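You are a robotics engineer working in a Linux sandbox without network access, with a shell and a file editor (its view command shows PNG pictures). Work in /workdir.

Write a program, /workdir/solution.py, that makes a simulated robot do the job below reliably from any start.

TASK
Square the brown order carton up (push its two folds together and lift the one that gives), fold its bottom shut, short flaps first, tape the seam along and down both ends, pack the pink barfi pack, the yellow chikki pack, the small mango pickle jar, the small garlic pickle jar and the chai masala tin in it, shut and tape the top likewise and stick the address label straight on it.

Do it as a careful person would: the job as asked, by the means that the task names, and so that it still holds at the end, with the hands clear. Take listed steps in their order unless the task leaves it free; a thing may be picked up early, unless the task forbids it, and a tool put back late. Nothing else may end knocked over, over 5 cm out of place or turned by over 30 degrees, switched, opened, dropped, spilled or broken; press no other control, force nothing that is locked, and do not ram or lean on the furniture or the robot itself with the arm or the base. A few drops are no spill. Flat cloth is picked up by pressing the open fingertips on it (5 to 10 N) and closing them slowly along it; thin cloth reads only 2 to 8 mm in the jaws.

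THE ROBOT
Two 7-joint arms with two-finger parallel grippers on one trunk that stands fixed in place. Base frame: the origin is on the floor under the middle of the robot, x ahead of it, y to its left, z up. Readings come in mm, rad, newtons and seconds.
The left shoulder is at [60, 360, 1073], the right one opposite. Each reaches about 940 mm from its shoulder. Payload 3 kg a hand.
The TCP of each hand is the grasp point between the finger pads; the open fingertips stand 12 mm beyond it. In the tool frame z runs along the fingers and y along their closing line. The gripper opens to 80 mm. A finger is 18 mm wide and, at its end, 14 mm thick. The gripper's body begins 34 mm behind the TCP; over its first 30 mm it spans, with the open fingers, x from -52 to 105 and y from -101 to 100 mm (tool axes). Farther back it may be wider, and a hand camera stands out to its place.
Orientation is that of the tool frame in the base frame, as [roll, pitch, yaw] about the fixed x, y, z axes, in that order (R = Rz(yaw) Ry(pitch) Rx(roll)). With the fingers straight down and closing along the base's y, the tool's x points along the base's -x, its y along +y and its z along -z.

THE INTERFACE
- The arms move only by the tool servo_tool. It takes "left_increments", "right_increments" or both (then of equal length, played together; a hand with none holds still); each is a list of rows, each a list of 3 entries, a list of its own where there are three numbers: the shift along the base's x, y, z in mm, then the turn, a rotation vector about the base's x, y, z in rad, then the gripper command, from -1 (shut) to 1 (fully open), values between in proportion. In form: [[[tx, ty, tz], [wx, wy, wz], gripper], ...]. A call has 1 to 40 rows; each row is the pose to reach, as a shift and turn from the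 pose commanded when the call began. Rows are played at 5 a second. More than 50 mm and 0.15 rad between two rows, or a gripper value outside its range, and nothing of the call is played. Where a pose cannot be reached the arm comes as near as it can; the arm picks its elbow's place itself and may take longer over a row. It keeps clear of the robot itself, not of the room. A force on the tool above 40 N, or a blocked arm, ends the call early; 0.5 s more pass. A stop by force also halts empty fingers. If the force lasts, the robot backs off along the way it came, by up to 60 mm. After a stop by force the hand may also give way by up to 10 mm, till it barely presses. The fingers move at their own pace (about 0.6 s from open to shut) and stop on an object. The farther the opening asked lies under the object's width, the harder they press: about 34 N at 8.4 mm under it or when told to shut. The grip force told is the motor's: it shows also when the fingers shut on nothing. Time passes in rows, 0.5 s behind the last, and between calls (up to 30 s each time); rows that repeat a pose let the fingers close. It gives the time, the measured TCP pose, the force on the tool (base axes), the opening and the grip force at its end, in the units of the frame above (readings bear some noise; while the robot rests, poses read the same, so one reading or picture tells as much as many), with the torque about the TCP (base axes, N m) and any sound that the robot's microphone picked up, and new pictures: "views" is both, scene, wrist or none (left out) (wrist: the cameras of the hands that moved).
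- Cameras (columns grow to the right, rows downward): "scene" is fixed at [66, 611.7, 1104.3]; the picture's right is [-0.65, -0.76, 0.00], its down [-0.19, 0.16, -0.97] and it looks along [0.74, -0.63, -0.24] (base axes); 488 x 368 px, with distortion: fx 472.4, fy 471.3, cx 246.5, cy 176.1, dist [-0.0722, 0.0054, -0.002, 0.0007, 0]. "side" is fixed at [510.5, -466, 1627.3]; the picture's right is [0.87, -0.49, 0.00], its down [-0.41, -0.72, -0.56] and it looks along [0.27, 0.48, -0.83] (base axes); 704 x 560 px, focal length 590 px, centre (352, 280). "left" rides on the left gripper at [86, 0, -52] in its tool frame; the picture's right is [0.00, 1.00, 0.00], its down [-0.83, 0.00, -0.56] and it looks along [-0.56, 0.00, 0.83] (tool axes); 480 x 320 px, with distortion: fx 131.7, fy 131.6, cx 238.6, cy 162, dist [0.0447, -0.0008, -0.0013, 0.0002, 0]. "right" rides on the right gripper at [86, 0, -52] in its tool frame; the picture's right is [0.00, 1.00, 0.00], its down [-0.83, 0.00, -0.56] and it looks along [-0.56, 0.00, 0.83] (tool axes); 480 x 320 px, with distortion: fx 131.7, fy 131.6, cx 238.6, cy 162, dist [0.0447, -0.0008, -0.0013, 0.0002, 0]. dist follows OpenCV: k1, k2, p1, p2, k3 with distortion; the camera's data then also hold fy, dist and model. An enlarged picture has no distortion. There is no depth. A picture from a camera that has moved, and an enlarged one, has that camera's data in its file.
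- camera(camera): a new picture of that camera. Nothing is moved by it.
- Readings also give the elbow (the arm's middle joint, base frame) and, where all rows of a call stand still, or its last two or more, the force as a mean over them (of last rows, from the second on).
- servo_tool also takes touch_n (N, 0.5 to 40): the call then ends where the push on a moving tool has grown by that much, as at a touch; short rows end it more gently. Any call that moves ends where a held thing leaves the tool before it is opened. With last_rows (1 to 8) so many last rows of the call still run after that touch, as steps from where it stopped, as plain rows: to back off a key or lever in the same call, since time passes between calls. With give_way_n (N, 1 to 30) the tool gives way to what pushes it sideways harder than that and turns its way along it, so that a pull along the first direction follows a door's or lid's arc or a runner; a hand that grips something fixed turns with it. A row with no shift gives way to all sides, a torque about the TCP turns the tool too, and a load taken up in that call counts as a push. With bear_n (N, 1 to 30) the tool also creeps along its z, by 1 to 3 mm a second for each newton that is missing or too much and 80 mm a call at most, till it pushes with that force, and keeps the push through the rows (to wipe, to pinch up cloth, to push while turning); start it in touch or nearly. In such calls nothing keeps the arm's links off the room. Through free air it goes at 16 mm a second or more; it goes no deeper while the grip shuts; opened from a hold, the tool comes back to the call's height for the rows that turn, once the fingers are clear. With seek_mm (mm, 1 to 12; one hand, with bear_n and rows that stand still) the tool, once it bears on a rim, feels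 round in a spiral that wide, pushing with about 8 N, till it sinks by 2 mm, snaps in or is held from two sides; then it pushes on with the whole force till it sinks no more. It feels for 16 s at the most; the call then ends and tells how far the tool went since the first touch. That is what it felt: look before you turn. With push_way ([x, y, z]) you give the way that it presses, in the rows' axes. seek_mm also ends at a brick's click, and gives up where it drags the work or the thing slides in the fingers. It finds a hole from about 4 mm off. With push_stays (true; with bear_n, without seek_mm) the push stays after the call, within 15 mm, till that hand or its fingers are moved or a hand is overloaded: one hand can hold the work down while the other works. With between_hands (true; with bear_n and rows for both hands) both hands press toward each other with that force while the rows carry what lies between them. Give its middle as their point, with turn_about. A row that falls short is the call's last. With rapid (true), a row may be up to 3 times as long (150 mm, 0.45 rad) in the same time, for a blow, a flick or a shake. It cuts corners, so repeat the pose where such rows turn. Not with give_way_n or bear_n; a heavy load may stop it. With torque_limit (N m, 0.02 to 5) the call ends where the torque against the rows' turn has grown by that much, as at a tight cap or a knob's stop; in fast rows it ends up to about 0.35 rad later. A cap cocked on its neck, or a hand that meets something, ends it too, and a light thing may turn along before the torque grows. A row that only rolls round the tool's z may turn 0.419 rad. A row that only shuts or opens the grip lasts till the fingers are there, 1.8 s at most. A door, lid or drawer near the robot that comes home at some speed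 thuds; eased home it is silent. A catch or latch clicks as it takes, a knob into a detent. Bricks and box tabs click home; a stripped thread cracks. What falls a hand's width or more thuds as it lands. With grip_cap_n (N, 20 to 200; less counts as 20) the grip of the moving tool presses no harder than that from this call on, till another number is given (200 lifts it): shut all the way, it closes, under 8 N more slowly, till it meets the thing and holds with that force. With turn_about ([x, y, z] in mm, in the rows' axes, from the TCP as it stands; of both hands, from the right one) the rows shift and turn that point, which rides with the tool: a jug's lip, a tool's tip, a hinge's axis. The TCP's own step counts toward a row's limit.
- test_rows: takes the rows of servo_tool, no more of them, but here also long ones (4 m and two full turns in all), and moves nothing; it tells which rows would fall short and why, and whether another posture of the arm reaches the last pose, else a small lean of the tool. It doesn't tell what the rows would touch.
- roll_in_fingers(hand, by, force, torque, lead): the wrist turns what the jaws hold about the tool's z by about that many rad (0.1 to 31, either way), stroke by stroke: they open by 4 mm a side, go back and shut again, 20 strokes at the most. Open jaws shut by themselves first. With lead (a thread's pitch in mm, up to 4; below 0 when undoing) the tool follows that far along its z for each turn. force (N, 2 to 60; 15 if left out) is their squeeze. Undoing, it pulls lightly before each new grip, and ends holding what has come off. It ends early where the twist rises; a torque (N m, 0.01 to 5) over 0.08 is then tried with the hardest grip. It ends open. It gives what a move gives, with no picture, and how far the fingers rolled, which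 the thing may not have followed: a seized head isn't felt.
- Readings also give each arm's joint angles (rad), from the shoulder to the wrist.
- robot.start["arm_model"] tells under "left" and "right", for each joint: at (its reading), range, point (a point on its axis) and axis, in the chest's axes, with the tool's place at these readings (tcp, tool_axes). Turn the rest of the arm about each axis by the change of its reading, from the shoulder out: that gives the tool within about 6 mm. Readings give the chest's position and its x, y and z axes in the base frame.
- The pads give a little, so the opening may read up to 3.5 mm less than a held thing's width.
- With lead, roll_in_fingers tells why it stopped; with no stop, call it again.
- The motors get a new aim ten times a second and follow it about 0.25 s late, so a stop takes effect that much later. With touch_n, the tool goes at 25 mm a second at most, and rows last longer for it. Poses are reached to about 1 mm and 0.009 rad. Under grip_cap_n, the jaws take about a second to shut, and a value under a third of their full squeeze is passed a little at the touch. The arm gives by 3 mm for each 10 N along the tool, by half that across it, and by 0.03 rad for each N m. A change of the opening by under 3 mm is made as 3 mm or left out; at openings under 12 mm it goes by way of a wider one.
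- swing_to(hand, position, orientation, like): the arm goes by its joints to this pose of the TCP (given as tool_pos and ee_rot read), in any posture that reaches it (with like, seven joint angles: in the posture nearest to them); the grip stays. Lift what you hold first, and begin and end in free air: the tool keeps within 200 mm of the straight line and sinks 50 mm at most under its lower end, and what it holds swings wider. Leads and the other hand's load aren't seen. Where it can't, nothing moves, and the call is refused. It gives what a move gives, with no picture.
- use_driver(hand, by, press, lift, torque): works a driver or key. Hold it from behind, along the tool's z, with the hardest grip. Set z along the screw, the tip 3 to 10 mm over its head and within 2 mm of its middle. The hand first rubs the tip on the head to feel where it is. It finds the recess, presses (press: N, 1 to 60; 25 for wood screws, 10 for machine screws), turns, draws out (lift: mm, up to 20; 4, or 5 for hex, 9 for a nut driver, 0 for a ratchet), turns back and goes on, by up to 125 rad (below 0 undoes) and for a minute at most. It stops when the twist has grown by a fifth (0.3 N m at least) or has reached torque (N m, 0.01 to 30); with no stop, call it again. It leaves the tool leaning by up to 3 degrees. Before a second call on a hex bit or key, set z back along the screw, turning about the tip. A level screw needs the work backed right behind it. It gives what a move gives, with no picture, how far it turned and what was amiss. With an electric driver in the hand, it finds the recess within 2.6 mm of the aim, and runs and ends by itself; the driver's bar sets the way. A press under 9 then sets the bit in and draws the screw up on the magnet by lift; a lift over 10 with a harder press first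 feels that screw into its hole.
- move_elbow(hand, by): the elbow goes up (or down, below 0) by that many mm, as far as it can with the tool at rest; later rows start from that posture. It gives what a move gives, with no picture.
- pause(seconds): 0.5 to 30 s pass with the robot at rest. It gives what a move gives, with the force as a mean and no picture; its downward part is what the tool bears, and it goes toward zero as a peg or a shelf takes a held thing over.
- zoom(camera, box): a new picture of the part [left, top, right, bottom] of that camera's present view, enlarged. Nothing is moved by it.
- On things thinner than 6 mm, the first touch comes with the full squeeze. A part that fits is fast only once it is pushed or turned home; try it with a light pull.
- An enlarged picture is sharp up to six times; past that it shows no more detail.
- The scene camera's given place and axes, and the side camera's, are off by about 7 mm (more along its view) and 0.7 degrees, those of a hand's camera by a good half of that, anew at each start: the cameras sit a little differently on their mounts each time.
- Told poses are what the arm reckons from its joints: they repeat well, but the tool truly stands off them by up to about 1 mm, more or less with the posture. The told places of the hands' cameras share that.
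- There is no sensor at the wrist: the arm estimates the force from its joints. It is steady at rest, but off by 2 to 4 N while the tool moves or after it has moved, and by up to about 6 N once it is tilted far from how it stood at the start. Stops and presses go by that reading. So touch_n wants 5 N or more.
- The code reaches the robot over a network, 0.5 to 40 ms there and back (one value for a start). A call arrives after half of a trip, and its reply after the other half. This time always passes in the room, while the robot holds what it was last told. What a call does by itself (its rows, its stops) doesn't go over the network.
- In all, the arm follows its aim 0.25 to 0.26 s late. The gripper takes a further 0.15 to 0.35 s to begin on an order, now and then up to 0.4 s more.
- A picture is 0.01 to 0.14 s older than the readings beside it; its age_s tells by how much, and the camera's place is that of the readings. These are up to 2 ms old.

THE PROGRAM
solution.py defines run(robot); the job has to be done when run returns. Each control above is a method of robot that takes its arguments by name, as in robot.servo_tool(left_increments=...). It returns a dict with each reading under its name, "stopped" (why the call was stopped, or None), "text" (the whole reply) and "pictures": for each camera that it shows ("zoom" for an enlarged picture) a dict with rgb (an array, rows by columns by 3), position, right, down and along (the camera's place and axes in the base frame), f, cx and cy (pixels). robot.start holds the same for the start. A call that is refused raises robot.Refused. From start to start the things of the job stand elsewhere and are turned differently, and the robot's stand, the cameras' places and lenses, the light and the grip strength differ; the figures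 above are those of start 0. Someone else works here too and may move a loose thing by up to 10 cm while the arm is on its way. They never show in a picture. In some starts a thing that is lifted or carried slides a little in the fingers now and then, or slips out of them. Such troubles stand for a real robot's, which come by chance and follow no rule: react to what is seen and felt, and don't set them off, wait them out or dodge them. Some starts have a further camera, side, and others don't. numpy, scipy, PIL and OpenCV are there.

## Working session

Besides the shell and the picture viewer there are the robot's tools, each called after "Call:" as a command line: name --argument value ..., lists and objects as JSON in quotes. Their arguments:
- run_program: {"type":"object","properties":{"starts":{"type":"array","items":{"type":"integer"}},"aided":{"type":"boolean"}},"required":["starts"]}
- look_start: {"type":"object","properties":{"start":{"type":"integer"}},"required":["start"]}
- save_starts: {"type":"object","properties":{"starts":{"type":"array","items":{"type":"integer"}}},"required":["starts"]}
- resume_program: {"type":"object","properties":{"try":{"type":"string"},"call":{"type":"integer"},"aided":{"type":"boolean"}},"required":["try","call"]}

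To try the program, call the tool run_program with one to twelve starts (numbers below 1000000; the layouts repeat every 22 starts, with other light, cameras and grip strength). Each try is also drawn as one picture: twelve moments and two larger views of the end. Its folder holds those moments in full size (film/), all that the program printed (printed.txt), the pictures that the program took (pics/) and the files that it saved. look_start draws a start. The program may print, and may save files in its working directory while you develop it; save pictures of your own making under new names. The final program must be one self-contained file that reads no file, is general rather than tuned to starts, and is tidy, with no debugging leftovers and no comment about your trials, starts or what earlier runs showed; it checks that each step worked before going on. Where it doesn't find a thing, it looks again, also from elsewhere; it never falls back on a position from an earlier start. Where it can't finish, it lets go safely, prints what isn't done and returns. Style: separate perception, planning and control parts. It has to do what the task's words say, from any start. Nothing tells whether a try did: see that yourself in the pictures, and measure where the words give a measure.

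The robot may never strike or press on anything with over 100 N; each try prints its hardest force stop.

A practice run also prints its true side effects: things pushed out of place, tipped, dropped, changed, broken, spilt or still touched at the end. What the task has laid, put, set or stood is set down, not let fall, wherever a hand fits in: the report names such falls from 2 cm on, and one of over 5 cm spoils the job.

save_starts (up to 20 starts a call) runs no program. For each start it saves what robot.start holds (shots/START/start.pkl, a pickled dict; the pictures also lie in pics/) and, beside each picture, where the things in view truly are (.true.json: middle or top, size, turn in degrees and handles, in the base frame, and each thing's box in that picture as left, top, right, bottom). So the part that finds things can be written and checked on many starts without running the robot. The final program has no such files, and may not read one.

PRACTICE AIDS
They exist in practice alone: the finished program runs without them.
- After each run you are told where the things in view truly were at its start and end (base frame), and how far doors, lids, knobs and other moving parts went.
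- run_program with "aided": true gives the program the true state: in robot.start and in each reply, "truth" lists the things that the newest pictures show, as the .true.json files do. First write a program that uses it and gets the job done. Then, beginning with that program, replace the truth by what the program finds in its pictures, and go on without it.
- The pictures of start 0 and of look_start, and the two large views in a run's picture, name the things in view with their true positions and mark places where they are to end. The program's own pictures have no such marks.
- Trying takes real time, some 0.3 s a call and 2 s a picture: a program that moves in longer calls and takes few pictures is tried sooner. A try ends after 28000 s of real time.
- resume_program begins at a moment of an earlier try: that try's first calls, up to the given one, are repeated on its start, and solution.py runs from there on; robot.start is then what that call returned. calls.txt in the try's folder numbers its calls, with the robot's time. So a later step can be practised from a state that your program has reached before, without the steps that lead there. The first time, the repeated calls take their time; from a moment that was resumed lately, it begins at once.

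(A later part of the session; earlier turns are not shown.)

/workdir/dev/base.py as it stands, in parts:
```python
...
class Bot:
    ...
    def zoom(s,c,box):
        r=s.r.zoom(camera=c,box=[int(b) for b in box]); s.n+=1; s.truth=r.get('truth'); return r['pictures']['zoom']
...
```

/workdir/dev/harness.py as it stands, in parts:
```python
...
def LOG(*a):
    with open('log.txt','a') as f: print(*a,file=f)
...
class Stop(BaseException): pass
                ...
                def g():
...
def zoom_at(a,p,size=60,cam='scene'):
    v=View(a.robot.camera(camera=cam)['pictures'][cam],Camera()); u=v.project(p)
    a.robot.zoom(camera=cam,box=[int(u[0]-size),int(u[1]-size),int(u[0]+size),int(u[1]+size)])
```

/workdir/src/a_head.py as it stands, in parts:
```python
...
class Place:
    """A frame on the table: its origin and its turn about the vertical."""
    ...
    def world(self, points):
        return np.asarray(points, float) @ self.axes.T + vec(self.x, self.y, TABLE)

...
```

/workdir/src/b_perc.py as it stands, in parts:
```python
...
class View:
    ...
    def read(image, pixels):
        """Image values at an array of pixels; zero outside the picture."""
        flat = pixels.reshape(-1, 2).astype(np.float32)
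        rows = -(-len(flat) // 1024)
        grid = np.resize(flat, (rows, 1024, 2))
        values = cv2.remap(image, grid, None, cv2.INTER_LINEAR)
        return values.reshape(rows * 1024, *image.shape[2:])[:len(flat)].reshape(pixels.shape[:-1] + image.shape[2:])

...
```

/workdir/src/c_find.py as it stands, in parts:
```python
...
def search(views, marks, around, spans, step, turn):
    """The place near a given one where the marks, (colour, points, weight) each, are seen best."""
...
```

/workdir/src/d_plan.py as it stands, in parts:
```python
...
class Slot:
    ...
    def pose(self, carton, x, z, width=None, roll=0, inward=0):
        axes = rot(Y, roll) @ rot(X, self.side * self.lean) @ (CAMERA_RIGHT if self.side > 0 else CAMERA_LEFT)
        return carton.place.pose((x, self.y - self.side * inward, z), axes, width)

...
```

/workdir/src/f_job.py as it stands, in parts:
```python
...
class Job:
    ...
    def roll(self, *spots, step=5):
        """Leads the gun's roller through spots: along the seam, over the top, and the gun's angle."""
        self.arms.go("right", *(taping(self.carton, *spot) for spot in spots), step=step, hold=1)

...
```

```bash
cd /workdir/dev; cat y6.py; grep -n "^def taping" -B12 -A14 ../src/d_plan.py; grep -n "== 17" -A95 ../runs/109_start50/log.txt | grep -n "tape_near_end\|cut_tape\|feel\|roll" | tail -32 | cut -c1-220
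```

```text
import glob,re,sys
for d in sorted(sum((glob.glob(f'/workdir/runs/{p}*') for p in sys.argv[1:]),[])):
    try: L=open(d+'/log.txt').read().split('\n')
    except: continue
    o=''; g=''
    for l in L:
        h=l.split('heard: ')[1] if 'heard: ' in l else ''; h=''.join(w[0] for w in re.findall('rip|snap',h))
        if 'seize>grip r' in l: g=re.search(r' g([\d.]+)',l)[1]
        if 'tape_far_end>' in l and 's' in h: o+=f' FAR:{h}'
        if 'tape_seam>' in l and 's' in h: o+=f' SEAM:{h}'
        if 'tape_near_end>feel' in l: n=0; w=re.search(r' w([\d.]+)',l)[1]
        if 'tape_near_end>' in l and 's' in h: o+=f' NEAR:{h}'
        if 'cut_tape>' in l:
            n+=1
            if h: o+=f' | g{g} w{w} {n}:{h}'
        if ('>tape ' in l or 'put_back' in l) and h: o+=f' LATE:{h}'
    print(d[-11:],o)
257-def on_long_flap(carton, side, angle):
258-    out, up = flap_edge(angle, HALF_WIDE, 12)
259-    sign, lean, axes = (1, 35, CAMERA_LEFT) if side == LEFT else (-1, 20, CAMERA_RIGHT)
260-    up += 9 * sind(lean) * np.interp(angle, (0, 60), (0.6, 1))
261-    return carton.place.pose((0, sign * out, carton.rim + up), rot(X, -sign * lean) @ axes, 80, TIPS)
262-
263-
264-def pinching(carton, place):
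265-    """The right hand on the upright right long flap of a carton at that place."""
266-    return place.pose((0, -HALF_WIDE - BOARD / 2, carton.rim + FLAP - 16), rot(Z, 180) @ DOWN)
267-
268-
269:def taping(carton, x, z, angle):
270-    """The right hand with the gun's roller at x along the seam and z over it; the gun rises at that angle."""
271-    return carton.place.pose((x, 0, carton.top + z), frame(Y, vec(cosd(angle), 0, sind(angle))), about=ROLLER)
272-
273-
274-def tape_ends(carton):
275-    """How far down the roller goes on the far and the near end, and where it stays for the cut.
276-
277-    The tape's tail reaches 8 mm beyond the roller on the far end. The top's tape just keeps off the bottom's."""
278-    return (-43, -52, -43) if carton.lower else (-44, -52, -52)
279-
280-
281-def plan_work_place(upright, things):
282-    """A place where the carton can be taped and turned over and, if upright, packed."""
283-    def room_at(place):
38:553-#542 t1216 tape_far_end>feel r[ 881.3 -144.2  950.1] F[-1.8 -0.9 -8.2] w21.8 M[0.5, -0.05, -0.05] 
39:554-#543 t1217 tape_far_end>feel r[ 877.  -141.7  950.3] F[-1.6 -0.1 -8.1] w21.8 M[0.48, 0.02, -0.08] 
40:555-#544 t1218 tape_far_end>feel r[ 874.3 -140.6  950.4] F[-1.6 -0.4 -7.3] w21.8 M[0.48, -0.01, 0.04] 
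41:556-#545 t1220 tape_far_end>feel r[ 872.1 -139.9  950.9] F[-0.3 -0.3 -8.3] w21.8 M[0.26, -0.36, -0.09] 
42:557-#546 t1221 tape_far_end>feel r[ 870.3 -139.   951.5] F[ 2.7 -1.1 -8.2] w21.8 M[0.15, -0.71, -0.01] heard: rip
43:558-#547 t1222 tape_far_end>feel r[ 867.3 -138.6  951.1] F[ 3.4 -2.1 -9. ] w22.1 M[0.3, -0.87, 0.06] 
44:559-#548 t1223 tape_far_end>feel r[ 865.  -137.4  951.6] F[ 4.  -2.2 -7.8] w22.4 M[0.19, -0.97, -0.05] 
45:560-#549 t1225 tape_far_end>roll r[ 863.1 -136.8  984.6] F[ 3.2 -1.8 -9. ] w22.6 M[0.05, -0.92, -0.18] heard: rip
46:561-#550 t1230 tape_far_end>roll r[ 816.1 -115.4 1031.5] F[-2.5  0.  -8. ] w21.8 M[0.6, 0.06, -0.21] 
47:562-#551 t1231 tape_seam>feel r[ 815.8 -115.4 1028.8] F[-1.9  0.1 -8.2] w21.8 M[0.42, 0.11, -0.1] 
48:563-#552 t1232 tape_seam>feel r[ 816.3 -115.  1024.5] F[-2.2  1.3 -8.2] w21.8 M[0.44, 0.05, -0.09] 
49:564-#553 t1233 tape_seam>feel r[ 816.3 -115.4 1023.3] F[-2.4  0.4 -5.5] w21.8 M[0.49, 0.19, -0.17] 
50:565-#554 t1234 tape_seam>feel r[ 815.9 -115.3 1023. ] F[-2.   0.4 -1. ] w21.8 M[0.47, 0.31, -0.19] heard: rip
51:566-#555 t1236 tape_seam>feel r[ 815.8 -115.3 1023. ] F[-1.7  0.1  1. ] w21.8 M[0.44, 0.37, -0.16] 
52:567-#556 t1238 tape_seam>roll r[ 742.4  -83.  1022.7] F[-0.3 -1.   0.4] w21.8 M[0.57, 0.32, 0.04] heard: rip, rip
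55:570-#559 t1248 tape_seam>roll r[ 577.8  -11.4 1021.7] F[-0.2 -1.3  3.7] w21.8 M[0.26, -0.72, 0.01] heard: rip, rip, rip
59:574-#563 t1259 tape_seam>roll r[ 509.7   18.2 1018.9] F[-2.2 -1.3  2.3] w21.8 M[0.23, -0.63, -0.17] heard: rip, rip
60:575-#564 t1267 tape_near_end>roll r[391.1  68.7 901.6] F[-3.2  0.6 -7.9] w21.8 M[0.5, 0.24, -0.14] 
61:576-#565 t1268 tape_near_end>feel r[392.8  68.1 901.4] F[-3.   0.5 -8.1] w21.8 M[0.44, 0.26, -0.13] 
62:577-#566 t1269 tape_near_end>feel r[396.   66.3 901.9] F[-1.8  0.1 -8.2] w21.8 M[0.48, 0.26, 0.02] 
63:578-#567 t1270 tape_near_end>feel r[397.3  66.2 901.5] F[-4.   0.1 -7.6] w21.8 M[0.4, 0.44, -0.08] 
64:579-#568 t1272 tape_near_end>feel r[398.3  65.9 901.2] F[-6.1  1.7 -8.1] w21.8 M[0.49, 0.51, -0.24] heard: rip
65:580-#569 t1273 tape_near_end>feel r[398.7  65.7 901.6] F[-7.   1.7 -8. ] w21.8 M[0.57, 0.48, -0.17] 
66:581-#570 t1275 tape_near_end>roll r[399.3  64.4 861.1] F[-6.7  2.3 -7.1] w21.8 M[0.64, 0.54, 0.03] heard: rip, snap, rip
67:582-#571 t1278 cut_tape>roll r[429.8  51.7 916.1] F[-7.2  2.6 -8. ] w22.1 M[0.66, 0.78, -0.35] heard: snap, rip
68:583-#572 t1280 cut_tape>roll r[449.6  43.3 934.3] F[-7.7  2.1 -7.9] w22.4 M[0.75, 0.81, -0.32] 
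69:584-#573 t1283 tape_near_end>roll r[396.   66.4 935. ] F[-2.7 -0.4 -8.6] w22.4 M[0.61, 0.2, -0.21] 
```

```bash
cd /workdir/dev; cat x13.py; cat build.py; sed -n 1,200p harness.py | head -150; grep -n "ROLLER\|SNUG\|BUTT" ../src/a_head.py ../src/d_plan.py | head
```

```text
CP=(670.4,-50.8,-21.1); XF=-130.5
def experiment(j):
    a=j.arms; c=j.carton; c.place=Place(*CP); c.upper[:]=90
    a.aim['right']=replace(a.pose('right'),width=0); a.aim['left']=replace(a.pose('left'),width=80)
    x=XF
    for k in np.linspace(0,2,9)[1:]:
        j.roll((x+2+3*k,-49-2*k,168-18*k)); p=a.pose('right'); LOG('   k',k,c.place.local(p.point+p.axes@vec(*ROLLER)))
        if 'snap' in a.reply['text']: break
    zoom_at(a,c.place.world((-120,0,50)),40)
    j.roll((-165, -41, 140), (-175, -35, 145), step=10)
    zoom_at(a,c.place.world((-120,0,50)),40)
# build.py [final | until=N halt=0/1 resume=RUN:CALL]
import sys,glob,pickle
src=''.join(open(f).read() for f in sorted(glob.glob('/workdir/src/[a-z]_*.py')))
if 'final' not in sys.argv:
    o=dict(a.split('=') for a in sys.argv[1:]); st=None
    if 'resume' in o:
        r,n=o['resume'].split(':'); d=glob.glob(f'/workdir/runs/{r}*')[0]; f=open(d+'/state.pk','rb')
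        while True:
            try: x=pickle.load(f)
            except EOFError: break
            if x[0]==int(n) or 'exp' in o and x[0]<int(n): st=x
        print(d,st[:2]); st=pickle.dumps((int(n),)+st[1:])
    src+=f"\nRESUME={st!r}\nUNTIL={o.get('until',99)}\nHALT={o.get('halt',1)}\n"+open('/workdir/dev/harness.py').read()
    if 'exp' in o: src+=open('/workdir/dev/'+o['exp']+'.py').read()
open('/workdir/solution.py','w').write(src); compile(src,'solution.py','exec')


# ---- dev harness
import pickle, time as _time, traceback
np.set_printoptions(precision=1, suppress=True, linewidth=250)
_CLS={c.__name__:c for c in (Pose,Place,Carton,Thing,Camera,Slot)}
_CONST={'LYING':LYING,'STANDING':STANDING,'ON_END':ON_END}
def freeze(o,seen):
    for k,v in _CONST.items():
        if o is v: return ('@const',k)
    if type(o).__name__ in _CLS:
        if isinstance(o,Thing):
            if id(o) in seen: return ('@ref',id(o))
            seen.add(id(o))
        return ('@obj',type(o).__name__,id(o),{k:freeze(v,seen) for k,v in o.__dict__.items()})
    if isinstance(o,(list,tuple,set)): return ('@'+type(o).__name__,[freeze(v,seen) for v in o])
    if isinstance(o,dict): return {k:freeze(v,seen) for k,v in o.items()}
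    return o
def thaw(o,seen):
    if isinstance(o,dict): return {k:thaw(v,seen) for k,v in o.items()}
    if isinstance(o,tuple):
        if o[0]=='@const': return _CONST[o[1]]
        if o[0]=='@ref': return seen[o[1]]
        if o[0]=='@obj':
            x=object.__new__(_CLS[o[1]]); seen[o[2]]=x; x.__dict__.update(thaw(o[3],seen)); return x
        return {'@list':list,'@set':set,'@tuple':tuple}[o[0]](thaw(v,seen) for v in o[1])
    return o
def LOG(*a):
    with open('log.txt','a') as f: print(*a,file=f)
def DUMP(name,o):
    with open(name,'ab') as f: pickle.dump(o,f)
class Spy:
    def __init__(s,r): s.r=r; s.n=0; s.start=r.start; s.t=0; s.T={}; s.Refused=r.Refused
    def __getattr__(s,k):
        def call(**kw):
            r=getattr(s.r,k)(**kw); s.n+=1; s.t=r.get('time_s',s.t)
            if k in('camera','zoom'):
                T=r.get('truth') or []; T=T['things'] if isinstance(T,dict) else T
                for p in r['pictures'].values(): p['call']=s.n; p['T']={t['name']:t for t in T}; s.T.update(p['T'])
                return r
            st=[f.name for f in traceback.extract_stack() if f.name not in('call','play','go','<module>','run','attempt','wrapped')][-3:]
            o=f"#{s.n} t{s.t:.0f} {'>'.join(st[-2:])}"
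            for h in HANDS:
                if h+'_increments' in kw or k!='servo_tool':
                    o+=f" {h[0]}{np.array(r[h+'_tool_pos'])} F{np.array(r[h+'_force'])} w{r[h+'_width']}"+(f" g{r[h+'_grasp_force']}" if 'grip' in st else '')
                    if h=='right' and 15<r['right_width']<36 and r['right_grasp_force']>10: o+=f" M{r['right_wrist_torque']}"
            ex=[l for l in r['text'].split('\n') if not l.startswith(('time_s','left_','right_','chest','stops so far')) and 'joints allow' not in l]
            LOG(o,' '.join(ex)[:260]); DUMP('q.pk',(s.n,st,r['left_joint angles'],r['right_joint angles']))
            return r
        return call
_View=View.__init__
def _vi(s,picture,camera): _View(s,picture,camera); s.call=picture.get('call'); s.T=picture.get('T',{})
View.__init__=_vi
def tcarton(T):
    o=[]
    for n,t in T.items():
        n=n.replace('brown order carton','C')
        if n=='C': o.append(f"C{t['centre']}y{t['yaw']}t{t['tilt']}")
        elif n=='C inside': o.append(f"in{t['top']}y{t['yaw']}")
        elif 'now' in t and abs(t['now'])>1.5: o.append(f"{''.join(w[0] if i!=1 else w[:2] for i,w in enumerate(n[2:].split()))}={t['now']:.0f}")
    return ' '.join(o)
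def fmt(o):
    if isinstance(o,Place): return f"({o.x:.1f},{o.y:.1f},{o.yaw:.1f})"
    if isinstance(o,Carton): return f"{fmt(o.place)} skew{o.skew:.1f} {np.asarray(o.upper)}"
    if isinstance(o,Thing): return o.name+(f' {o.size.round()}{fmt(o.place)}' if o.name!='tape gun' and o.place else '')
    if isinstance(o,Pose): return str(o.point.round())
    if isinstance(o,(tuple,list)): return '['+' '.join(map(fmt,o))+']'
    return str(o)
def watch(name):
    f=globals()[name]
    def wrapped(*a,**k):
        t0=_time.process_time(); VS=a[0] if isinstance(a[0],list) else [a[0]]; cams=[(v.call,v.camera.mount.copy(),v.camera.cast) for v in VS] if name[:4] in('find','cali') else None
        before=freeze(list(a[1:]),set()); r=f(*a,**k); dt=_time.process_time()-t0
        if cams:
            T={}
            for v in VS: T.update(v.T)
            DUMP('seen.pk',(name,cams,before,freeze(r,set()),T)); tr=''
            if name in('find_carton','calibrate','find_carton_among'): tr=tcarton(T)
            elif isinstance(a[1],Thing): tr=' '.join(f"{t.get('centre')}y{t.get('yaw')}t{t.get('tilt')}" for n,t in T.items() if a[1].name in n)
            LOG(f"  {name} {fmt(a[1]) if isinstance(a[1],Thing) else ''} -> {fmt(r)} | {tr} | pics {[c[0] for c in cams][-4:]} {dt:.1f}s")
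        else: LOG(f"  {name} -> {fmt(r)} {dt:.1f}s")
        return r
    globals()[name]=wrapped
for _n in [n for n in list(globals()) if n.startswith(('plan_','find_')) and n!='find_edges']+['calibrate']: watch(_n)
class Stop(BaseException): pass
_run=run; _Job=Job
def run(robot):
    spy=Spy(robot)
    class J(_Job):
        def __init__(s,r):
            _Job.__init__(s,r); s.first=0
            if RESUME:
                spy.n,s.first,d,a=pickle.loads(RESUME); seen={}; s.__dict__.update(thaw(d,seen)); s.arms.__dict__.update(thaw(a,seen))
        def mark(s,i):
            seen=set(); DUMP('state.pk',(spy.n,i,freeze({k:v for k,v in s.__dict__.items() if k not in('arms','first')},seen),freeze({k:v for k,v in s.arms.__dict__.items() if k not in('robot','reply')},seen)))
        def steps(s):
            if 'experiment' in globals():
                s.arms.aim={h:s.arms.pose(h) for h in HANDS}; s.index=s.first; experiment(s); raise Stop()
            def wrap_(i,name,f):
                def g():
                    if i>=UNTIL: raise Stop()
                    s.index=i; s.mark(i); LOG(f'== {i} {name} #{spy.n} t{spy.t:.0f}')
                    try: f()
                    except Trouble as t:
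                        LOG('!!',t)
                        if HALT: print('TROUBLE',name,spy.n,t); raise Stop()
                        raise
                    if i in (7,21): zoom_at(s.arms,s.carton.place.world((-90,0,s.carton.top-40)),55)
                return g
            return [(n,wrap_(i,n,f)) for i,(n,f) in enumerate(_Job.steps(s))][s.first:]
    made=[]
    globals()['Job']=lambda r:(made.append(J(r)),made[0])[1]
    try: _run(spy)
    except Stop:
        if getattr(made[0],'index',0)==UNTIL-1: made[0].mark(UNTIL)
    LOG(f'== end #{spy.n} t{spy.t:.0f}')
def zoom_at(a,p,size=60,cam='scene'):
    v=View(a.robot.camera(camera=cam)['pictures'][cam],Camera()); u=v.project(p)
    a.robot.zoom(camera=cam,box=[int(u[0]-size),int(u[1]-size),int(u[0]+size),int(u[1]+size)])
../src/d_plan.py:8:SNUG = 21                           # so far along the tape gun's handle, a finger lies against its roll
../src/d_plan.py:9:ROLLER = (SNUG - 190, -33, -2)      # the gun's roller when it is held there
../src/d_plan.py:17:BUTT = -88                          # so far along it, the handle's end is held
../src/d_plan.py:271:    return carton.place.pose((x, 0, carton.top + z), frame(Y, vec(cosd(angle), 0, sind(angle))), about=ROLLER)
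../src/d_plan.py:399:def gun_grasp(place, along=SNUG, pitch=0, width=52):
../src/d_plan.py:407:        spare = room([{"right": gun_grasp(place, along)} for along in (8, SNUG + 5)], others)
```

```bash
cd /workdir/dev; cat mont.py; ls ../runs/109_start50/pics | grep zoom; ls ../runs/109_start50/film | head -20; grep -n "def gun_shape\|def job_things" -A22 ../src/a_head.py | head -70
```

```text
import sys,glob,cv2,numpy as np
# usage: mont.py run cols width pattern/indices
run=sorted(glob.glob('/workdir/runs/*'))[-1] if sys.argv[1]=='-' else glob.glob(f'/workdir/runs/{sys.argv[1]}*')[0]
cols=int(sys.argv[2]); W=int(sys.argv[3])
fs=sorted(f for f in glob.glob(run+'/pics/*.png') if not f.split('/')[-1].startswith('000'))
if len(sys.argv)>4:
    a=sys.argv[4]
    if a.startswith('film'): 
        fs=sorted(glob.glob(run+'/film/*.*g')); 
        if len(sys.argv)>5: fs=[fs[int(i)] for i in sys.argv[5].split(',')]
    elif ':' in a: fs=eval(f'fs[{a}]')
    elif a[0].isalpha(): fs=[f for f in fs if a in f.split('/')[-1]]
    else: fs=[fs[int(i)] for i in a.split(',')]
ims=[]
for f in fs:
    im=cv2.imread(f); im=cv2.resize(im,(W,int(W*im.shape[0]/im.shape[1])),interpolation=cv2.INTER_AREA if W<im.shape[1] else cv2.INTER_CUBIC)
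    cv2.putText(im,f.split('/')[-1][:-4],(3,14),0,.5,(0,255,255),1); ims.append(im)
rows=[]
for i in range(0,len(ims),cols):
    r=ims[i:i+cols]; H=max(x.shape[0] for x in r)
    r=[np.pad(x,((0,H-x.shape[0]),(0,0),(0,0))) for x in r]+[np.zeros((H,W,3),np.uint8)]*(cols-len(r))
    rows.append(np.hstack(r))
cv2.imwrite('/tmp/a.png',np.vstack(rows)); print(run,len(fs))
308_zoom.json
308_zoom.png
751_zoom.json
751_zoom.png
00_0s.png
01_38s.png
02_80s.png
03_168s.png
04_279s.png
05_384s.png
06_532s.png
07_719s.png
08_935s.png
09_1157s.png
10_1350s.png
11_1486s.png
228:def job_things():
229-    """The goods in the order of packing, the tape gun (about its grip point) and the label."""
230-    goods = [jar("mango pickle jar", "orange", 43), jar("chai masala tin", "green", 42),
231-             pack("barfi pack", "pink", 100, 55, 36), pack("chikki pack", "yellow", 90, 50, 30),
232-             jar("garlic pickle jar", "red", 43)]
233-    gun = Thing("tape gun", "red", [block((-105, 26), (-11, 11), (18, 40)), drum(84, 27, 54, (5, 53)),
234-                                    drum(190, -33, 12, (2, 56), 12)])
235-    label = Thing("address label", "white", [block((-57, 57), (-38, 38), (74.8, 75))])
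236-    return goods, gun, label
237-
238-
239-def lies(thing):
240-    """One of the goods as it should stand, and in the other ways that it can lie."""
241-    low, middle, high = sorted(thing.size.round(3))
242-    if len(thing.shape[0]) > 8:
243-        standing = drum(0, 0, high / 2, (0, low))
244-        shapes = standing, standing[:, ::-1] + vec(-low, 0, high) / 2
245-    else:
246-        shapes = cuboid(high, middle, low), cuboid(low, middle, high), cuboid(high, low, middle)
247-    return [replace(thing, shape=[shape]) for shape in shapes]
248-
249-
250-def overturned(gun):
```

```bash
cd /workdir/dev; python3 - <<'E'
import cv2,glob,numpy as np
ims=[]
for r in ['106_start38','106_start39','109_start50','109_start46']:
    fs=sorted(glob.glob(f'/workdir/runs/{r}/pics/*zoom.png'))
    row=[cv2.resize(cv2.imread(f),(380,380)) for f in fs]
    for im in row: cv2.putText(im,r,(3,14),0,.5,(0,255,255),1)
    ims.append(np.vstack(row))
cv2.imwrite('/tmp/a.png',np.hstack(ims))
E
```

```text
(no output)
```

View /tmp/a.png

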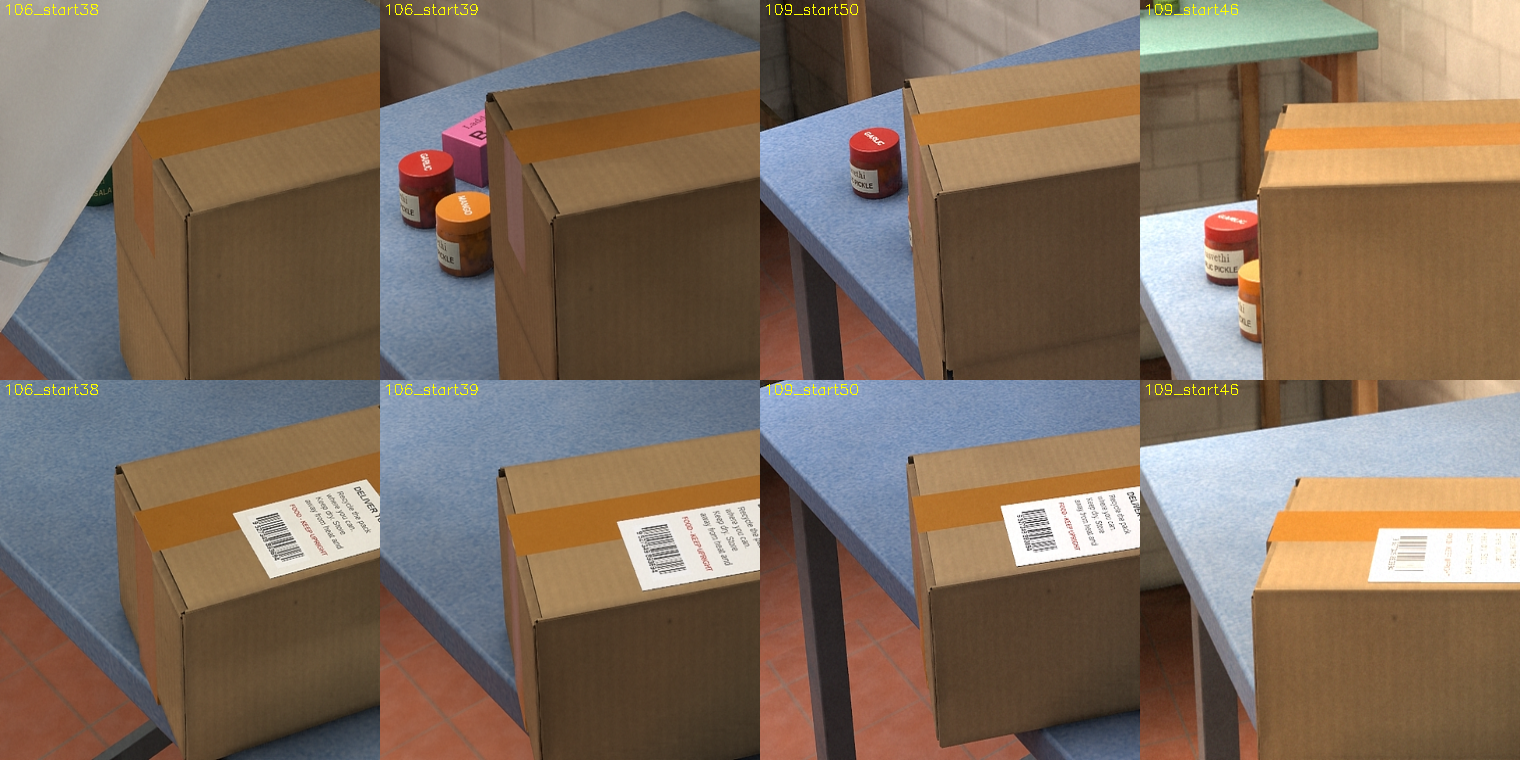

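```bash
cd /workdir/dev; grep -n "== 17" -A14 ../runs/109_start50/log.txt | grep find_carton | cut -c1-150
cat > x14.py <<'E'
CP=None; XF=-130.5; LOWS=(-30,-36,-40,-43,-46,-49,-52)
def experiment(j):
    a=j.arms; c=j.carton; c.place=Place(*CP); c.upper[:]=90
    a.aim['right']=replace(a.pose('right'),width=0); a.aim['left']=replace(a.pose('left'),width=80)
    x=XF
    j.roll((x+2,-12,168))
    for low in LOWS:
        j.roll((x+2,low,168)); LOG('   low',low)
        if 'snap' in a.reply['text']: break
    zoom_at(a,c.place.world((-120,0,50)),40)
    a.robot.camera(camera='right')
    zoom_at(a,c.place.world((-120,0,50)),90)
E
```

```text
522-  find_carton  -> (665.4,-52.9,-23.4) skew89.5 [ 90.  106.   90.   96.8] |  | pics [512] 0.3s
```

```bash
cd /workdir/dev; sed -i 's/CP=None/CP=(665.4,-52.9,-23.4)/' x14.py; python3 build.py resume=109_start50:569 exp=x14
```

```text
/workdir/runs/109_start50 (506, 17)
```

Call:
resume_program --try "109_start50" --call 569

```text
start 50: the program ran to its end; ended at 1281 s after 13 calls; force stops 0; side effects: order carton back top is still touched; order tape gun is still touched; picture: runs/110_start50/film.png
truly, at the start (base frame, mm): brown order carton middle [691.0, 17.0, 742.0], turned -86.0 degrees; pink barfi pack middle [851.0, 333.0, 758.0], turned 16.0 degrees; brown order carton inside top [646.0, 14.0, 828.0], turned -86.0 degrees; yellow chikki pack middle [905.0, 219.0, 755.0], turned -11.0 degrees; small mango pickle jar middle [677.0, 187.0, 761.0], turned -97.0 degrees; small garlic pickle jar middle [681.0, 325.0, 761.0], turned -88.0 degrees; chai masala tin middle [791.0, 222.0, 761.0], turned -109.0 degrees; address label middle [912.0, -354.0, 815.0], turned -88.0 degrees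; brown order carton back bottom flap middle [608.0, -158.0, 752.0], turned to 0.0 degrees (shut 90.0, open 0.0); brown order carton right bottom flap middle [615.0, -193.0, 745.0], turned to -0.0 degrees (shut 90.0, open 0.0); brown order carton back wall middle [702.0, -152.0, 752.0], turned to 178.0 degrees (shut 90.0, open 0.0); brown order carton right wall middle [704.0, -187.0, 745.0], turned to 2.0 degrees (shut 90.0, open 0.0); brown order carton front bottom flap middle [597.0, 11.0, 742.0], turned to 0.0 degrees (shut 90.0, open 0.0); brown order carton left bottom flap middle [598.0, 46.0, 749.0], turned to 0.0 degrees (shut 90.0, open 0.0); brown order carton back top flap middle [796.0, -146.0, 752.0], turned to 0.0 degrees (shut 90.0, open 0.0); brown order carton left wall middle [688.0, 52.0, 749.0], turned to 2.0 degrees (shut 90.0, open 0.0)
truly, at the end (base frame, mm): brown order carton middle [636.0, -135.0, 792.0], turned 157.0 degrees; pink barfi pack middle [764.0, -64.0, 765.0], turned -113.0 degrees; brown order carton inside top [670.0, -56.0, 748.0], turned 157.0 degrees; yellow chikki pack middle [684.0, -28.0, 758.0], turned -113.0 degrees; small mango pickle jar middle [652.0, -99.0, 765.0], turned 149.0 degrees; small garlic pickle jar middle [597.0, 8.0, 769.0], turned 165.0 degrees; chai masala tin middle [575.0, -46.0, 768.0], turned -44.0 degrees; address label middle [912.0, -354.0, 815.0], turned -88.0 degrees; brown order carton back top flap middle [687.0, -15.0, 843.0], turned to 90.3 degrees (shut 90.0, open 0.0); red tape gun middle [430.0, 49.0, 872.0], turned -23.0 degrees; brown order carton back wall middle [704.0, 25.0, 792.0], turned to 90.2 degrees (shut 90.0, open 0.0); brown order carton left top flap middle [742.0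, -86.0, 839.0], turned to 90.0 degrees (shut 90.0, open 0.0); brown order carton front top flap middle [653.0, -96.0, 843.0], turned to 90.2 degrees (shut 90.0, open 0.0); brown order carton back bottom flap middle [687.0, -15.0, 742.0], turned to 90.0 degrees (shut 90.0, open 0.0); brown order carton right top flap middle [598.0, -25.0, 839.0], turned to 90.0 degrees (shut 90.0, open 0.0); brown order carton left wall middle [782.0, -103.0, 792.0], turned to 89.8 degrees (shut 90.0, open 0.0)
truly, parts that move: brown order carton back bottom flap turns from 90 (shut) to 0 (open) degrees: 0 at the start, 0 to 90.3 on the way, 90 at the end; brown order carton right bottom flap turns from 90 (shut) to 0 (open) degrees: -0 at the start, -0 to 115.9 on the way, 89.8 at the end; brown order carton back wall turns from 90 (shut) to 0 (open) degrees: 178 at the start, 47.4 to 178 on the way, 90.2 at the end; brown order carton right wall turns from 90 (shut) to 0 (open) degrees: 2 at the start, 2 to 132.6 on the way, 89.8 at the end; brown order carton front bottom flap turns from 90 (shut) to 0 (open) degrees: 0 at the start, -0.1 to 90.3 on the way, 90 at the end; brown order carton left bottom flap turns from 90 (shut) to 0 (open) degrees: 0 at the start, 0 to 116.7 on the way, 89.7 at the end; brown order carton back top flap turns from 90 (shut) to 0 (open) degrees: 0 at the start, 0 to 90.3 on the way, 90.3 at the end; brown order carton left wall turns from 90 (shut) to 0 (open) degrees: 2 at the start, 2 to 132.6 on the way, 89.8 at the end
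```

```bash
cd /workdir/dev; cut -c1-200 ../runs/110_start50/log.txt; python3 mont.py 110 3 500 0:9 >/dev/null; ls ../runs/110_start50/pics
```

```text
#570 t1274 experiment>roll r[400.4  63.9 901.8] F[-11.4   4.   -8. ] w22.1 M[0.76, 0.87, -0.1] 
#571 t1275 experiment>roll r[400.1  63.7 884.3] F[-10.7   3.4  -6.3] w22.1 M[0.76, 0.75, -0.1] heard: rip
   low -30
#572 t1276 experiment>roll r[400.6  63.8 878. ] F[-12.8   4.2  -5.2] w22.1 M[0.66, 0.96, -0.13] 
   low -36
#573 t1277 experiment>roll r[400.5  64.1 873.8] F[-10.8   4.   -5.8] w22.1 M[0.57, 0.67, -0.04] heard: rip
   low -40
#574 t1278 experiment>roll r[400.4  63.6 870.3] F[-12.7   4.2  -6.8] w22.1 M[0.63, 0.76, -0.33] 
   low -43
#575 t1279 experiment>roll r[400.4  63.4 868.3] F[-11.6   3.9  -6.4] w22.1 M[0.62, 0.67, -0.08] 
   low -46
#576 t1280 experiment>roll r[400.6  63.5 864.9] F[-11.4   4.5  -6.9] w22.1 M[0.58, 0.7, -0.02] 
   low -49
#577 t1281 experiment>roll r[400.4  63.3 861.5] F[-11.7   4.2  -6.8] w22.1 M[0.83, 0.76, -0.18] heard: snap, rip
   low -52
== end #582 t1281
633_scene.json
633_scene.png
634_zoom.json
634_zoom.png
635_right.json
635_right.png
636_scene.json
636_scene.png
637_zoom.json
637_zoom.png
```

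View /tmp/a.png

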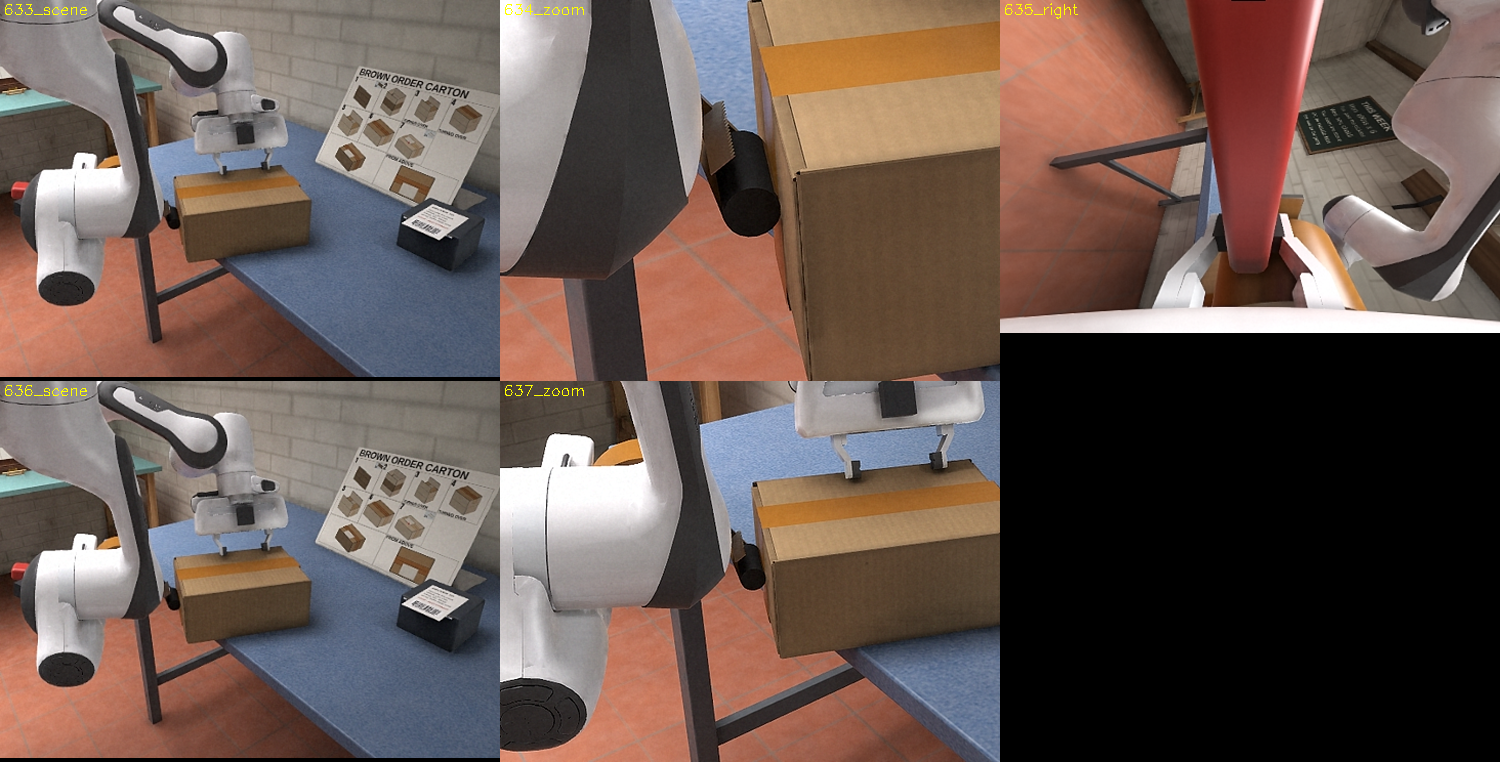

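```bash
cd /workdir/dev; grep -n "== 17" -A70 ../runs/106_start34/log.txt | grep "tape_far_end\|seize" | cut -c1-200; echo; sed -n 140,176p ../runs/109_start46/log.txt | cut -c1-200
```

```text
448-#439 t1028 seize>grip r[ 745.8 -477.2  766.2] F[ 0.8 -1.6  2.2] w22.0 g24.9 M[0.2, 0.05, -0.24] 
450-#441 t1036 tape>tape_far_end r[ 797.3 -256.1 1071.3] F[ 3.   0.  -5.4] w21.8 M[0.3, 0.03, -0.08] 
451-#442 t1039 tape>tape_far_end r[ 885.  -128.2  951.9] F[ 2.3  0.  -5.3] w21.8 M[0.3, 0.05, -0.14] 
452-#443 t1040 tape_far_end>feel r[ 884.9 -128.2  951.6] F[ 2.3  0.4 -5.3] w21.8 M[0.31, 0.07, -0.22] 
453-#444 t1041 tape_far_end>feel r[ 880.5 -126.3  951. ] F[ 2.9  1.  -5. ] w21.8 M[0.39, 0.13, -0.26] 
454-#445 t1042 tape_far_end>feel r[ 877.2 -125.2  951.7] F[ 2.   1.3 -5.6] w21.8 M[0.55, 0.02, -0.24] 
455-#446 t1043 tape_far_end>feel r[ 875.7 -124.   951.5] F[ 4.4 -0.4 -5.2] w22.0 M[0.38, -0.27, -0.12] 
456-#447 t1044 tape_far_end>feel r[ 872.9 -124.   951. ] F[ 7.5 -0.7 -5.4] w22.1 M[0.27, -0.59, 0.02] heard: rip
457-#448 t1046 tape_far_end>feel r[ 870.4 -123.4  951.7] F[ 7.3 -0.5 -5.6] w22.2 M[0.18, -0.64, -0.08] 
458-#449 t1047 tape_far_end>feel r[ 868.1 -122.3  952.2] F[ 8.  -1.6 -5. ] w22.6 M[0.07, -0.69, -0.01] 
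459-#450 t1048 tape_far_end>feel r[ 865.1 -121.4  951.6] F[ 6.5 -1.6 -5.6] w22.8 M[0.05, -0.61, -0.18] 
460-#451 t1049 tape_far_end>feel r[ 862.3 -119.8  951.6] F[ 6.5 -2.1 -5.1] w23.2 M[-0.05, -0.66, -0.26] 
461-#452 t1050 tape_far_end>feel r[ 859.7 -119.4  952.3] F[ 7.7 -2.5 -5.4] w23.4 M[-0.06, -0.85, -0.25] 
462-#453 t1052 tape_far_end>roll r[ 857.8 -118.4  983.3] F[ 6.8 -1.  -4.5] w23.8 M[0.0, -0.58, -0.12] heard: snap, rip, snap, rip
463-#454 t1057 tape_far_end>roll r[ 818.5 -102.2 1031.5] F[ 3.   0.4 -5. ] w22.0 M[0.37, 0.09, 0.05] 

#139 t366 seize>grip r[ 745.4 -478.7  767.1] F[-0.5 -1.6 -0.5] w22.0 g23.4 M[0.23, -0.24, 0.08] 
#140 t370 take_gun>lift r[ 744.5 -478.9 1017.1] F[-0.4 -2.5 -4.7] w22.0 M[0.23, 0.25, -0.04] 
#141 t374 tape>tape_far_end r[ 802.  -267.2 1154.9] F[-0.7 -4.1 -1.6] w22.0 M[0.0, 0.31, -0.14] 
#142 t377 tape>tape_far_end r[ 888.8 -139.6 1033.9] F[-1.4 -2.5 -3.3] w22.0 M[0.12, 0.12, -0.27] 
#143 t378 tape_far_end>feel r[ 888.8 -139.6 1033.4] F[-0.9 -2.7 -2.7] w22.0 M[0.1, 0.15, -0.22] 
#144 t379 tape_far_end>feel r[ 884.5 -137.8 1032.9] F[-1.  -3.5 -3. ] w22.0 M[0.1, 0.23, -0.25] 
#145 t380 tape_far_end>feel r[ 881.6 -136.9 1032.7] F[-0.7 -2.  -2.8] w22.0 M[-0.02, 0.18, -0.23] 
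#146 t382 tape_far_end>feel r[ 878.9 -136.  1033.4] F[ 1.3 -2.7 -2.5] w22.0 M[-0.05, -0.05, -0.2] 
#147 t383 tape_far_end>feel r[ 876.8 -135.7 1033. ] F[ 4.8 -5.1 -2.5] w22.0 M[-0.09, -0.33, 0.02] heard: rip
#148 t384 tape_far_end>feel r[ 874.  -134.4 1033.6] F[ 4.1 -2.6 -3.2] w22.3 M[-0.17, -0.36, -0.07] 
#149 t385 tape_far_end>feel r[ 871.6 -134.  1033.5] F[ 4.9 -3.7 -1.6] w22.6 M[-0.3, -0.38, -0.15] 
#150 t386 tape_far_end>feel r[ 869.1 -133.2 1033.4] F[ 5.  -4.8 -1.4] w22.6 M[-0.43, -0.48, -0.07] 
#151 t387 tape_far_end>feel r[ 866.4 -132.7 1033.5] F[ 3.6 -5.  -2.4] w22.9 M[-0.32, -0.49, -0.21] 
#152 t388 tape_far_end>feel r[ 863.6 -132.3 1033.5] F[ 5.2 -5.  -2.1] w23.2 M[-0.28, -0.67, -0.2] 
#153 t391 tape_far_end>roll r[ 861.8 -131.4 1067.1] F[ 4.9 -3.4 -3.3] w23.5 M[-0.31, -0.67, -0.17] heard: rip
#154 t395 tape_far_end>roll r[ 822.7 -115.6 1115.2] F[-0.4 -2.2 -1.5] w22.0 M[-0.09, 0.34, -0.16] heard: rip
#155 t396 tape_seam>feel r[ 822.3 -114.7 1111.9] F[-0.3 -1.7 -2.8] w22.0 M[0.01, 0.26, -0.17] 
#156 t398 tape_seam>feel r[ 822.1 -114.9 1108.4] F[-0.3 -0.3  2. ] w22.0 M[-0.12, 0.36, -0.29] 
#157 t399 tape_seam>feel r[ 822.8 -115.4 1108.1] F[-0.1 -1.9  5.1] w22.0 M[0.0, 0.47, -0.25] 
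#158 t400 tape_seam>feel r[ 822.5 -115.4 1108.1] F[-0.1 -1.1  6.3] w22.0 M[0.07, 0.45, -0.32] 
#159 t403 tape_seam>roll r[ 746.9  -86.5 1107.9] F[ 2.1 -1.7  7.1] w22.0 M[0.19, 0.45, -0.05] 
#160 t406 tape_seam>release_seam l[ 662.5  154.  1023.2] F[1.3 0.3 2.1] w79.8 
#161 t408 release_seam>lift l[ 662.6  154.1 1022.8] F[1.3 0.4 1.5] w79.8 
#162 t413 tape_seam>roll r[ 578.4  -24.1 1105.1] F[ 0.4 -2.5  7.4] w22.3 M[-0.23, -0.23, -0.12] heard: snap, rip, rip
#163 t417 tape>tape_seam l[718.7  -8.8 979.4] F[2.8 1.1 2.2] w79.8 
#164 t419 tape_seam>hold_down l[718.2  -8.9 946.3] F[3.5 0.2 3.5] w79.8 
#165 t420 hold_down>bear l[718.1  -9.3 942.8] F[-4.   2.9 25.6] w79.5 
#166 t423 tape_seam>roll r[ 509.3    0.8 1102.4] F[ 0.1 -1.1  7.6] w22.3 M[-0.24, -0.42, -0.25] heard: rip, rip
#167 t432 tape_near_end>roll r[388.4  45.9 984.7] F[ 0.6 -1.9 -0.6] w22.0 M[-0.05, 0.46, -0.03] 
#168 t433 tape_near_end>feel r[390.3  45.8 984.9] F[-0.1 -2.  -1.2] w22.0 M[-0.02, 0.44, -0.07] 
#169 t434 tape_near_end>feel r[393.   44.5 984.8] F[-4.3 -1.7 -0.6] w22.0 M[-0.03, 0.58, -0.1] 
#170 t435 tape_near_end>feel r[393.6  44.2 985.2] F[-6.8 -0.2 -1.7] w22.0 M[0.12, 0.63, -0.24] heard: rip
#171 t438 tape_near_end>roll r[395.1  43.9 944.7] F[-6.   0.1 -0.4] w22.0 M[0.1, 0.86, -0.15] 
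!! the tape didn't run down the near end
#172 t439 let_go>wait l[719.7  -9.8 943. ] F[ 1.4  0.3 24.3] w79.5 r[395.2  43.8 944.7] F[-5.9  0.1 -0.4] w22.0 M[0.1, 0.85, -0.14] 
#173 t442 let_go>lift r[ 396.9   43.  1060.3] F[-0.6 -1.6 -3.2] w22.0 M[0.17, 0.38, -0.34] heard: rip
#174 t446 let_go>put_back r[ 650.  -401.1 1100. ] F[-0.6 -2.  -7.4] w22.0 M[0.18, 0.27, -0.01] heard: snap
```

```bash
cd /workdir/dev; cat > y8.py <<'E'
import glob,re,sys
for d in sorted(sum((glob.glob(f'/workdir/runs/{p}*') for p in sys.argv[1:]),[])):
    try: L=open(d+'/log.txt').read().split('\n')
    except: continue
    o=''
    for l in L:
        h=l.split('heard: ')[1] if 'heard: ' in l else ''; h=''.join(w[0] for w in re.findall('rip|snap',h))
        w=re.search(r' w([\d.]+)',l)
        if 'seize>grip r' in l: g=re.search(r' g([\d.]+)',l)[1]; w0=float(w[1]); 
        if 'tape>tape_far_end' in l and not o.endswith(':'): o+=f'\n {d[-11:]} g{g}:'; w0=float(w[1])
        if 'tape_far_end>feel' in l: o+=(f'{int(round((float(w[1])-w0)*10))}'+h+' ') if float(w[1])-w0>.05 or h else '.'
        if 'tape_far_end>roll' in l: o+=f'[{int(round((float(w[1])-w0)*10))}{h}]'
        if 'tape_seam>feel' in l: o+=h or '.'
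        if 'tape_seam>roll' in l: o+=f'({h})'
        if 'tape_near_end>feel' in l: o+=h or '.'
        if 'tape_near_end>roll' in l: o+=f'<{h}>'
    print(o,end='')
E
python3 y8.py 094 095 09[6-9] 106 109 | sort -t g -k2 | cut -c1-130
```

```text
 106_start40 g20.7:.....2 4 9 11 11 [14][0][23][0][27][0]
 106_start40 g20.9:.....2 7 9 11 14 16 [18][0][27r][0r]..(rr)(rrr)(rr)<r>..<r><>
 106_start40 g21.0:....0r 2 4 9 [11r][0]..r..(rr)(rrr)(rr)<>...r<r><>
 109_start46 g23.4:....0r 3 6 6 9 12 [15r][0r]....()(srr)(rr)<>..r<>
 109_start46 g23.9:....0r 3 3 6 9 12 15 [21r][0]..r.(rr)(rrr)(rr)<>.r.<rsr><>
 109_start46 g24.5:....0r 3 6 9 12 [15r][0rr]....(rr)(rrr)(rr)<>..<rr><>
 106_start34 g24.9:...2 3r 4 8 10 14 16 [20srsr][2]..r(rr)(rrr)(rr)<>.r<rr><>
 106_start34 g25.1:...2 2 4 6 9 12 16 18 [20r][2r].r.(rr)(rrr)(rr)<>..r<r><>
 109_start45 g25.8:....0r 3 3 6 9 [12r][0]..r.(rr)(rrr)(rr)<>..r<r><>
 095_start31 g26.0:...3 3r 5 9 [13r][0]...r.(rr)(rrr)(rr)<>..r<r><>
 109_start45 g26.1:....0r 3 3 6 12 12 [16r][0r]..r..(rr)(rrr)(rr)<>..r<rsr><>
 095_start31 g26.1:...3 5 7 9 [13r][0r]..r.(rr)(rrr)(rr)<>...r<r><>
 095_start30 g26.8:.....3 7 [10rr][0]..r.(rr)(rrr)(rr)<>...r<r><>
 095_start30 g27.4:.0r 3 7 7 10 14 18 18 21 [25]
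 095_start30 g27.5:.....[3]
 109_start49 g28.0:.....1r [3r][0]....r(rr)(rrr)(rr)<>...<rrsr><>
 106_start38 g28.1:....0r 4 6 9 11 [11r][0]..r.(rr)(rrr)(rr)<>...r<r><>
 106_start38 g28.3:....0r 2 4 9 11 13 [18r][0]..r..(rr)(rrr)(rr)<>.r<r><>
 109_start49 g28.5:....1r 1 [5r][0]..r..(rr)(rrr)(rr)<>...r<r><>
 109_start47 g28.7:....0r 3 5 [8r][0]..r.(rr)(rrr)(rr)<>...r<r><>
 106_start35 g28.9:....0r 3 6 [9r][0]...r..(rr)(rrr)(rr)<>....r<r><>
 106_start35 g29.3:......3 6 [9rr][0].r..(rr)(rrr)(rr)<>.r.<r><>
 109_start44 g32.0:....0r .[4r][0]..r..(rr)(rrr)(rr)<>...r<r><>
 109_start44 g32.1:....0r .4 [5r][0]...r..(rr)(rrr)(rr)<>...r<rsr><>
 106_start37 g32.8:.......[8rr][0]...r(rr)(rrr)(rr)<>..r.<r><>
 109_start48 g33.3:....0r .[3r][0]....r..(rr)(rrr)(rr)<>...r.<r><>
 109_start48 g34.6:.....0r .[3r][0]..r.(rr)(rrr)(rr)<>...r<r><>
 106_start33 g35.7:......[0rr][0]...r.(rr)(rrr)(rr)<>..r.<r><>
 106_start33 g35.8:.....0r [0r][0]....r..(rr)(rrr)(rr)<>...<rr><>
 109_start50 g35.8:....0r 3 6 [8r][0]...r.(rr)(rrr)(rr)<>...r.<rsr><>
 109_start50 g36.2:...0r ..[3r][0]...r.(rr)(rrr)(rr)<>....r<r><>
 095_start29 g36.5:......[3rr][0]...r.(rr)(rrr)(rr)<>...r<r><>
 106_start36 g36.6:.....[0rr][0]...r.(rr)(rrr)(rr)<>....r<r><>
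 109_start51 g37.0:....0r 3 [3r][0]..r.(rr)(rrr)(rr)<>...r<r><>
 106_start36 g37.2:....0r .2 [4r][0]...r..(rr)(rrr)(rr)<>...<rr><>
 109_start51 g37.3:....0r 3 [3r][0]....r.(rr)(rrr)(rr)<>...r.<rsr><>
 095_start32 g37.4:......[3rr][0]..r.(rr)(rrr)(rr)<>...r<r><>
 095_start29 g37.5:...0r .[3r][0]....r.(rr)(rrr)(rr)<>....r<r><>
 095_start32 g38.2:...0r ..[3r][0]...r.(rr)(rrr)(rr)<>...<rr><>
 106_start41 g40.9:....0r .[3r][0]....r..(rr)(rrr)(rr)<>....r<r><>
 106_start41 g41.2:......[0rr][0]...r.(rr)(rrr)(rr)<>...r<r><>
 106_start39 g43.3:....0r .[0r][0]....r.(rr)(rrr)(rr)<>...r<r><>
 106_start39 g43.6:......[2rr][0]...r..(rr)(rrr)(rr)<>...r<r><>
 095_start27 g44.4:.....[3rr][0]...r.(rr)(rrr)(rr)<>...<r><>
 095_start27 g44.5:....0r .[3r][0]...r.(rr)(rrr)(rr)<>.r...<r><>
 095_start28 g45.1:.....[0rr][0]...r.(rr)(rrr)(rr)<>...r<r><>
 095_start28 g45.2:...0r .[0r][0]....r.(rr)(rrr)(rr)<>....r<r><>
```

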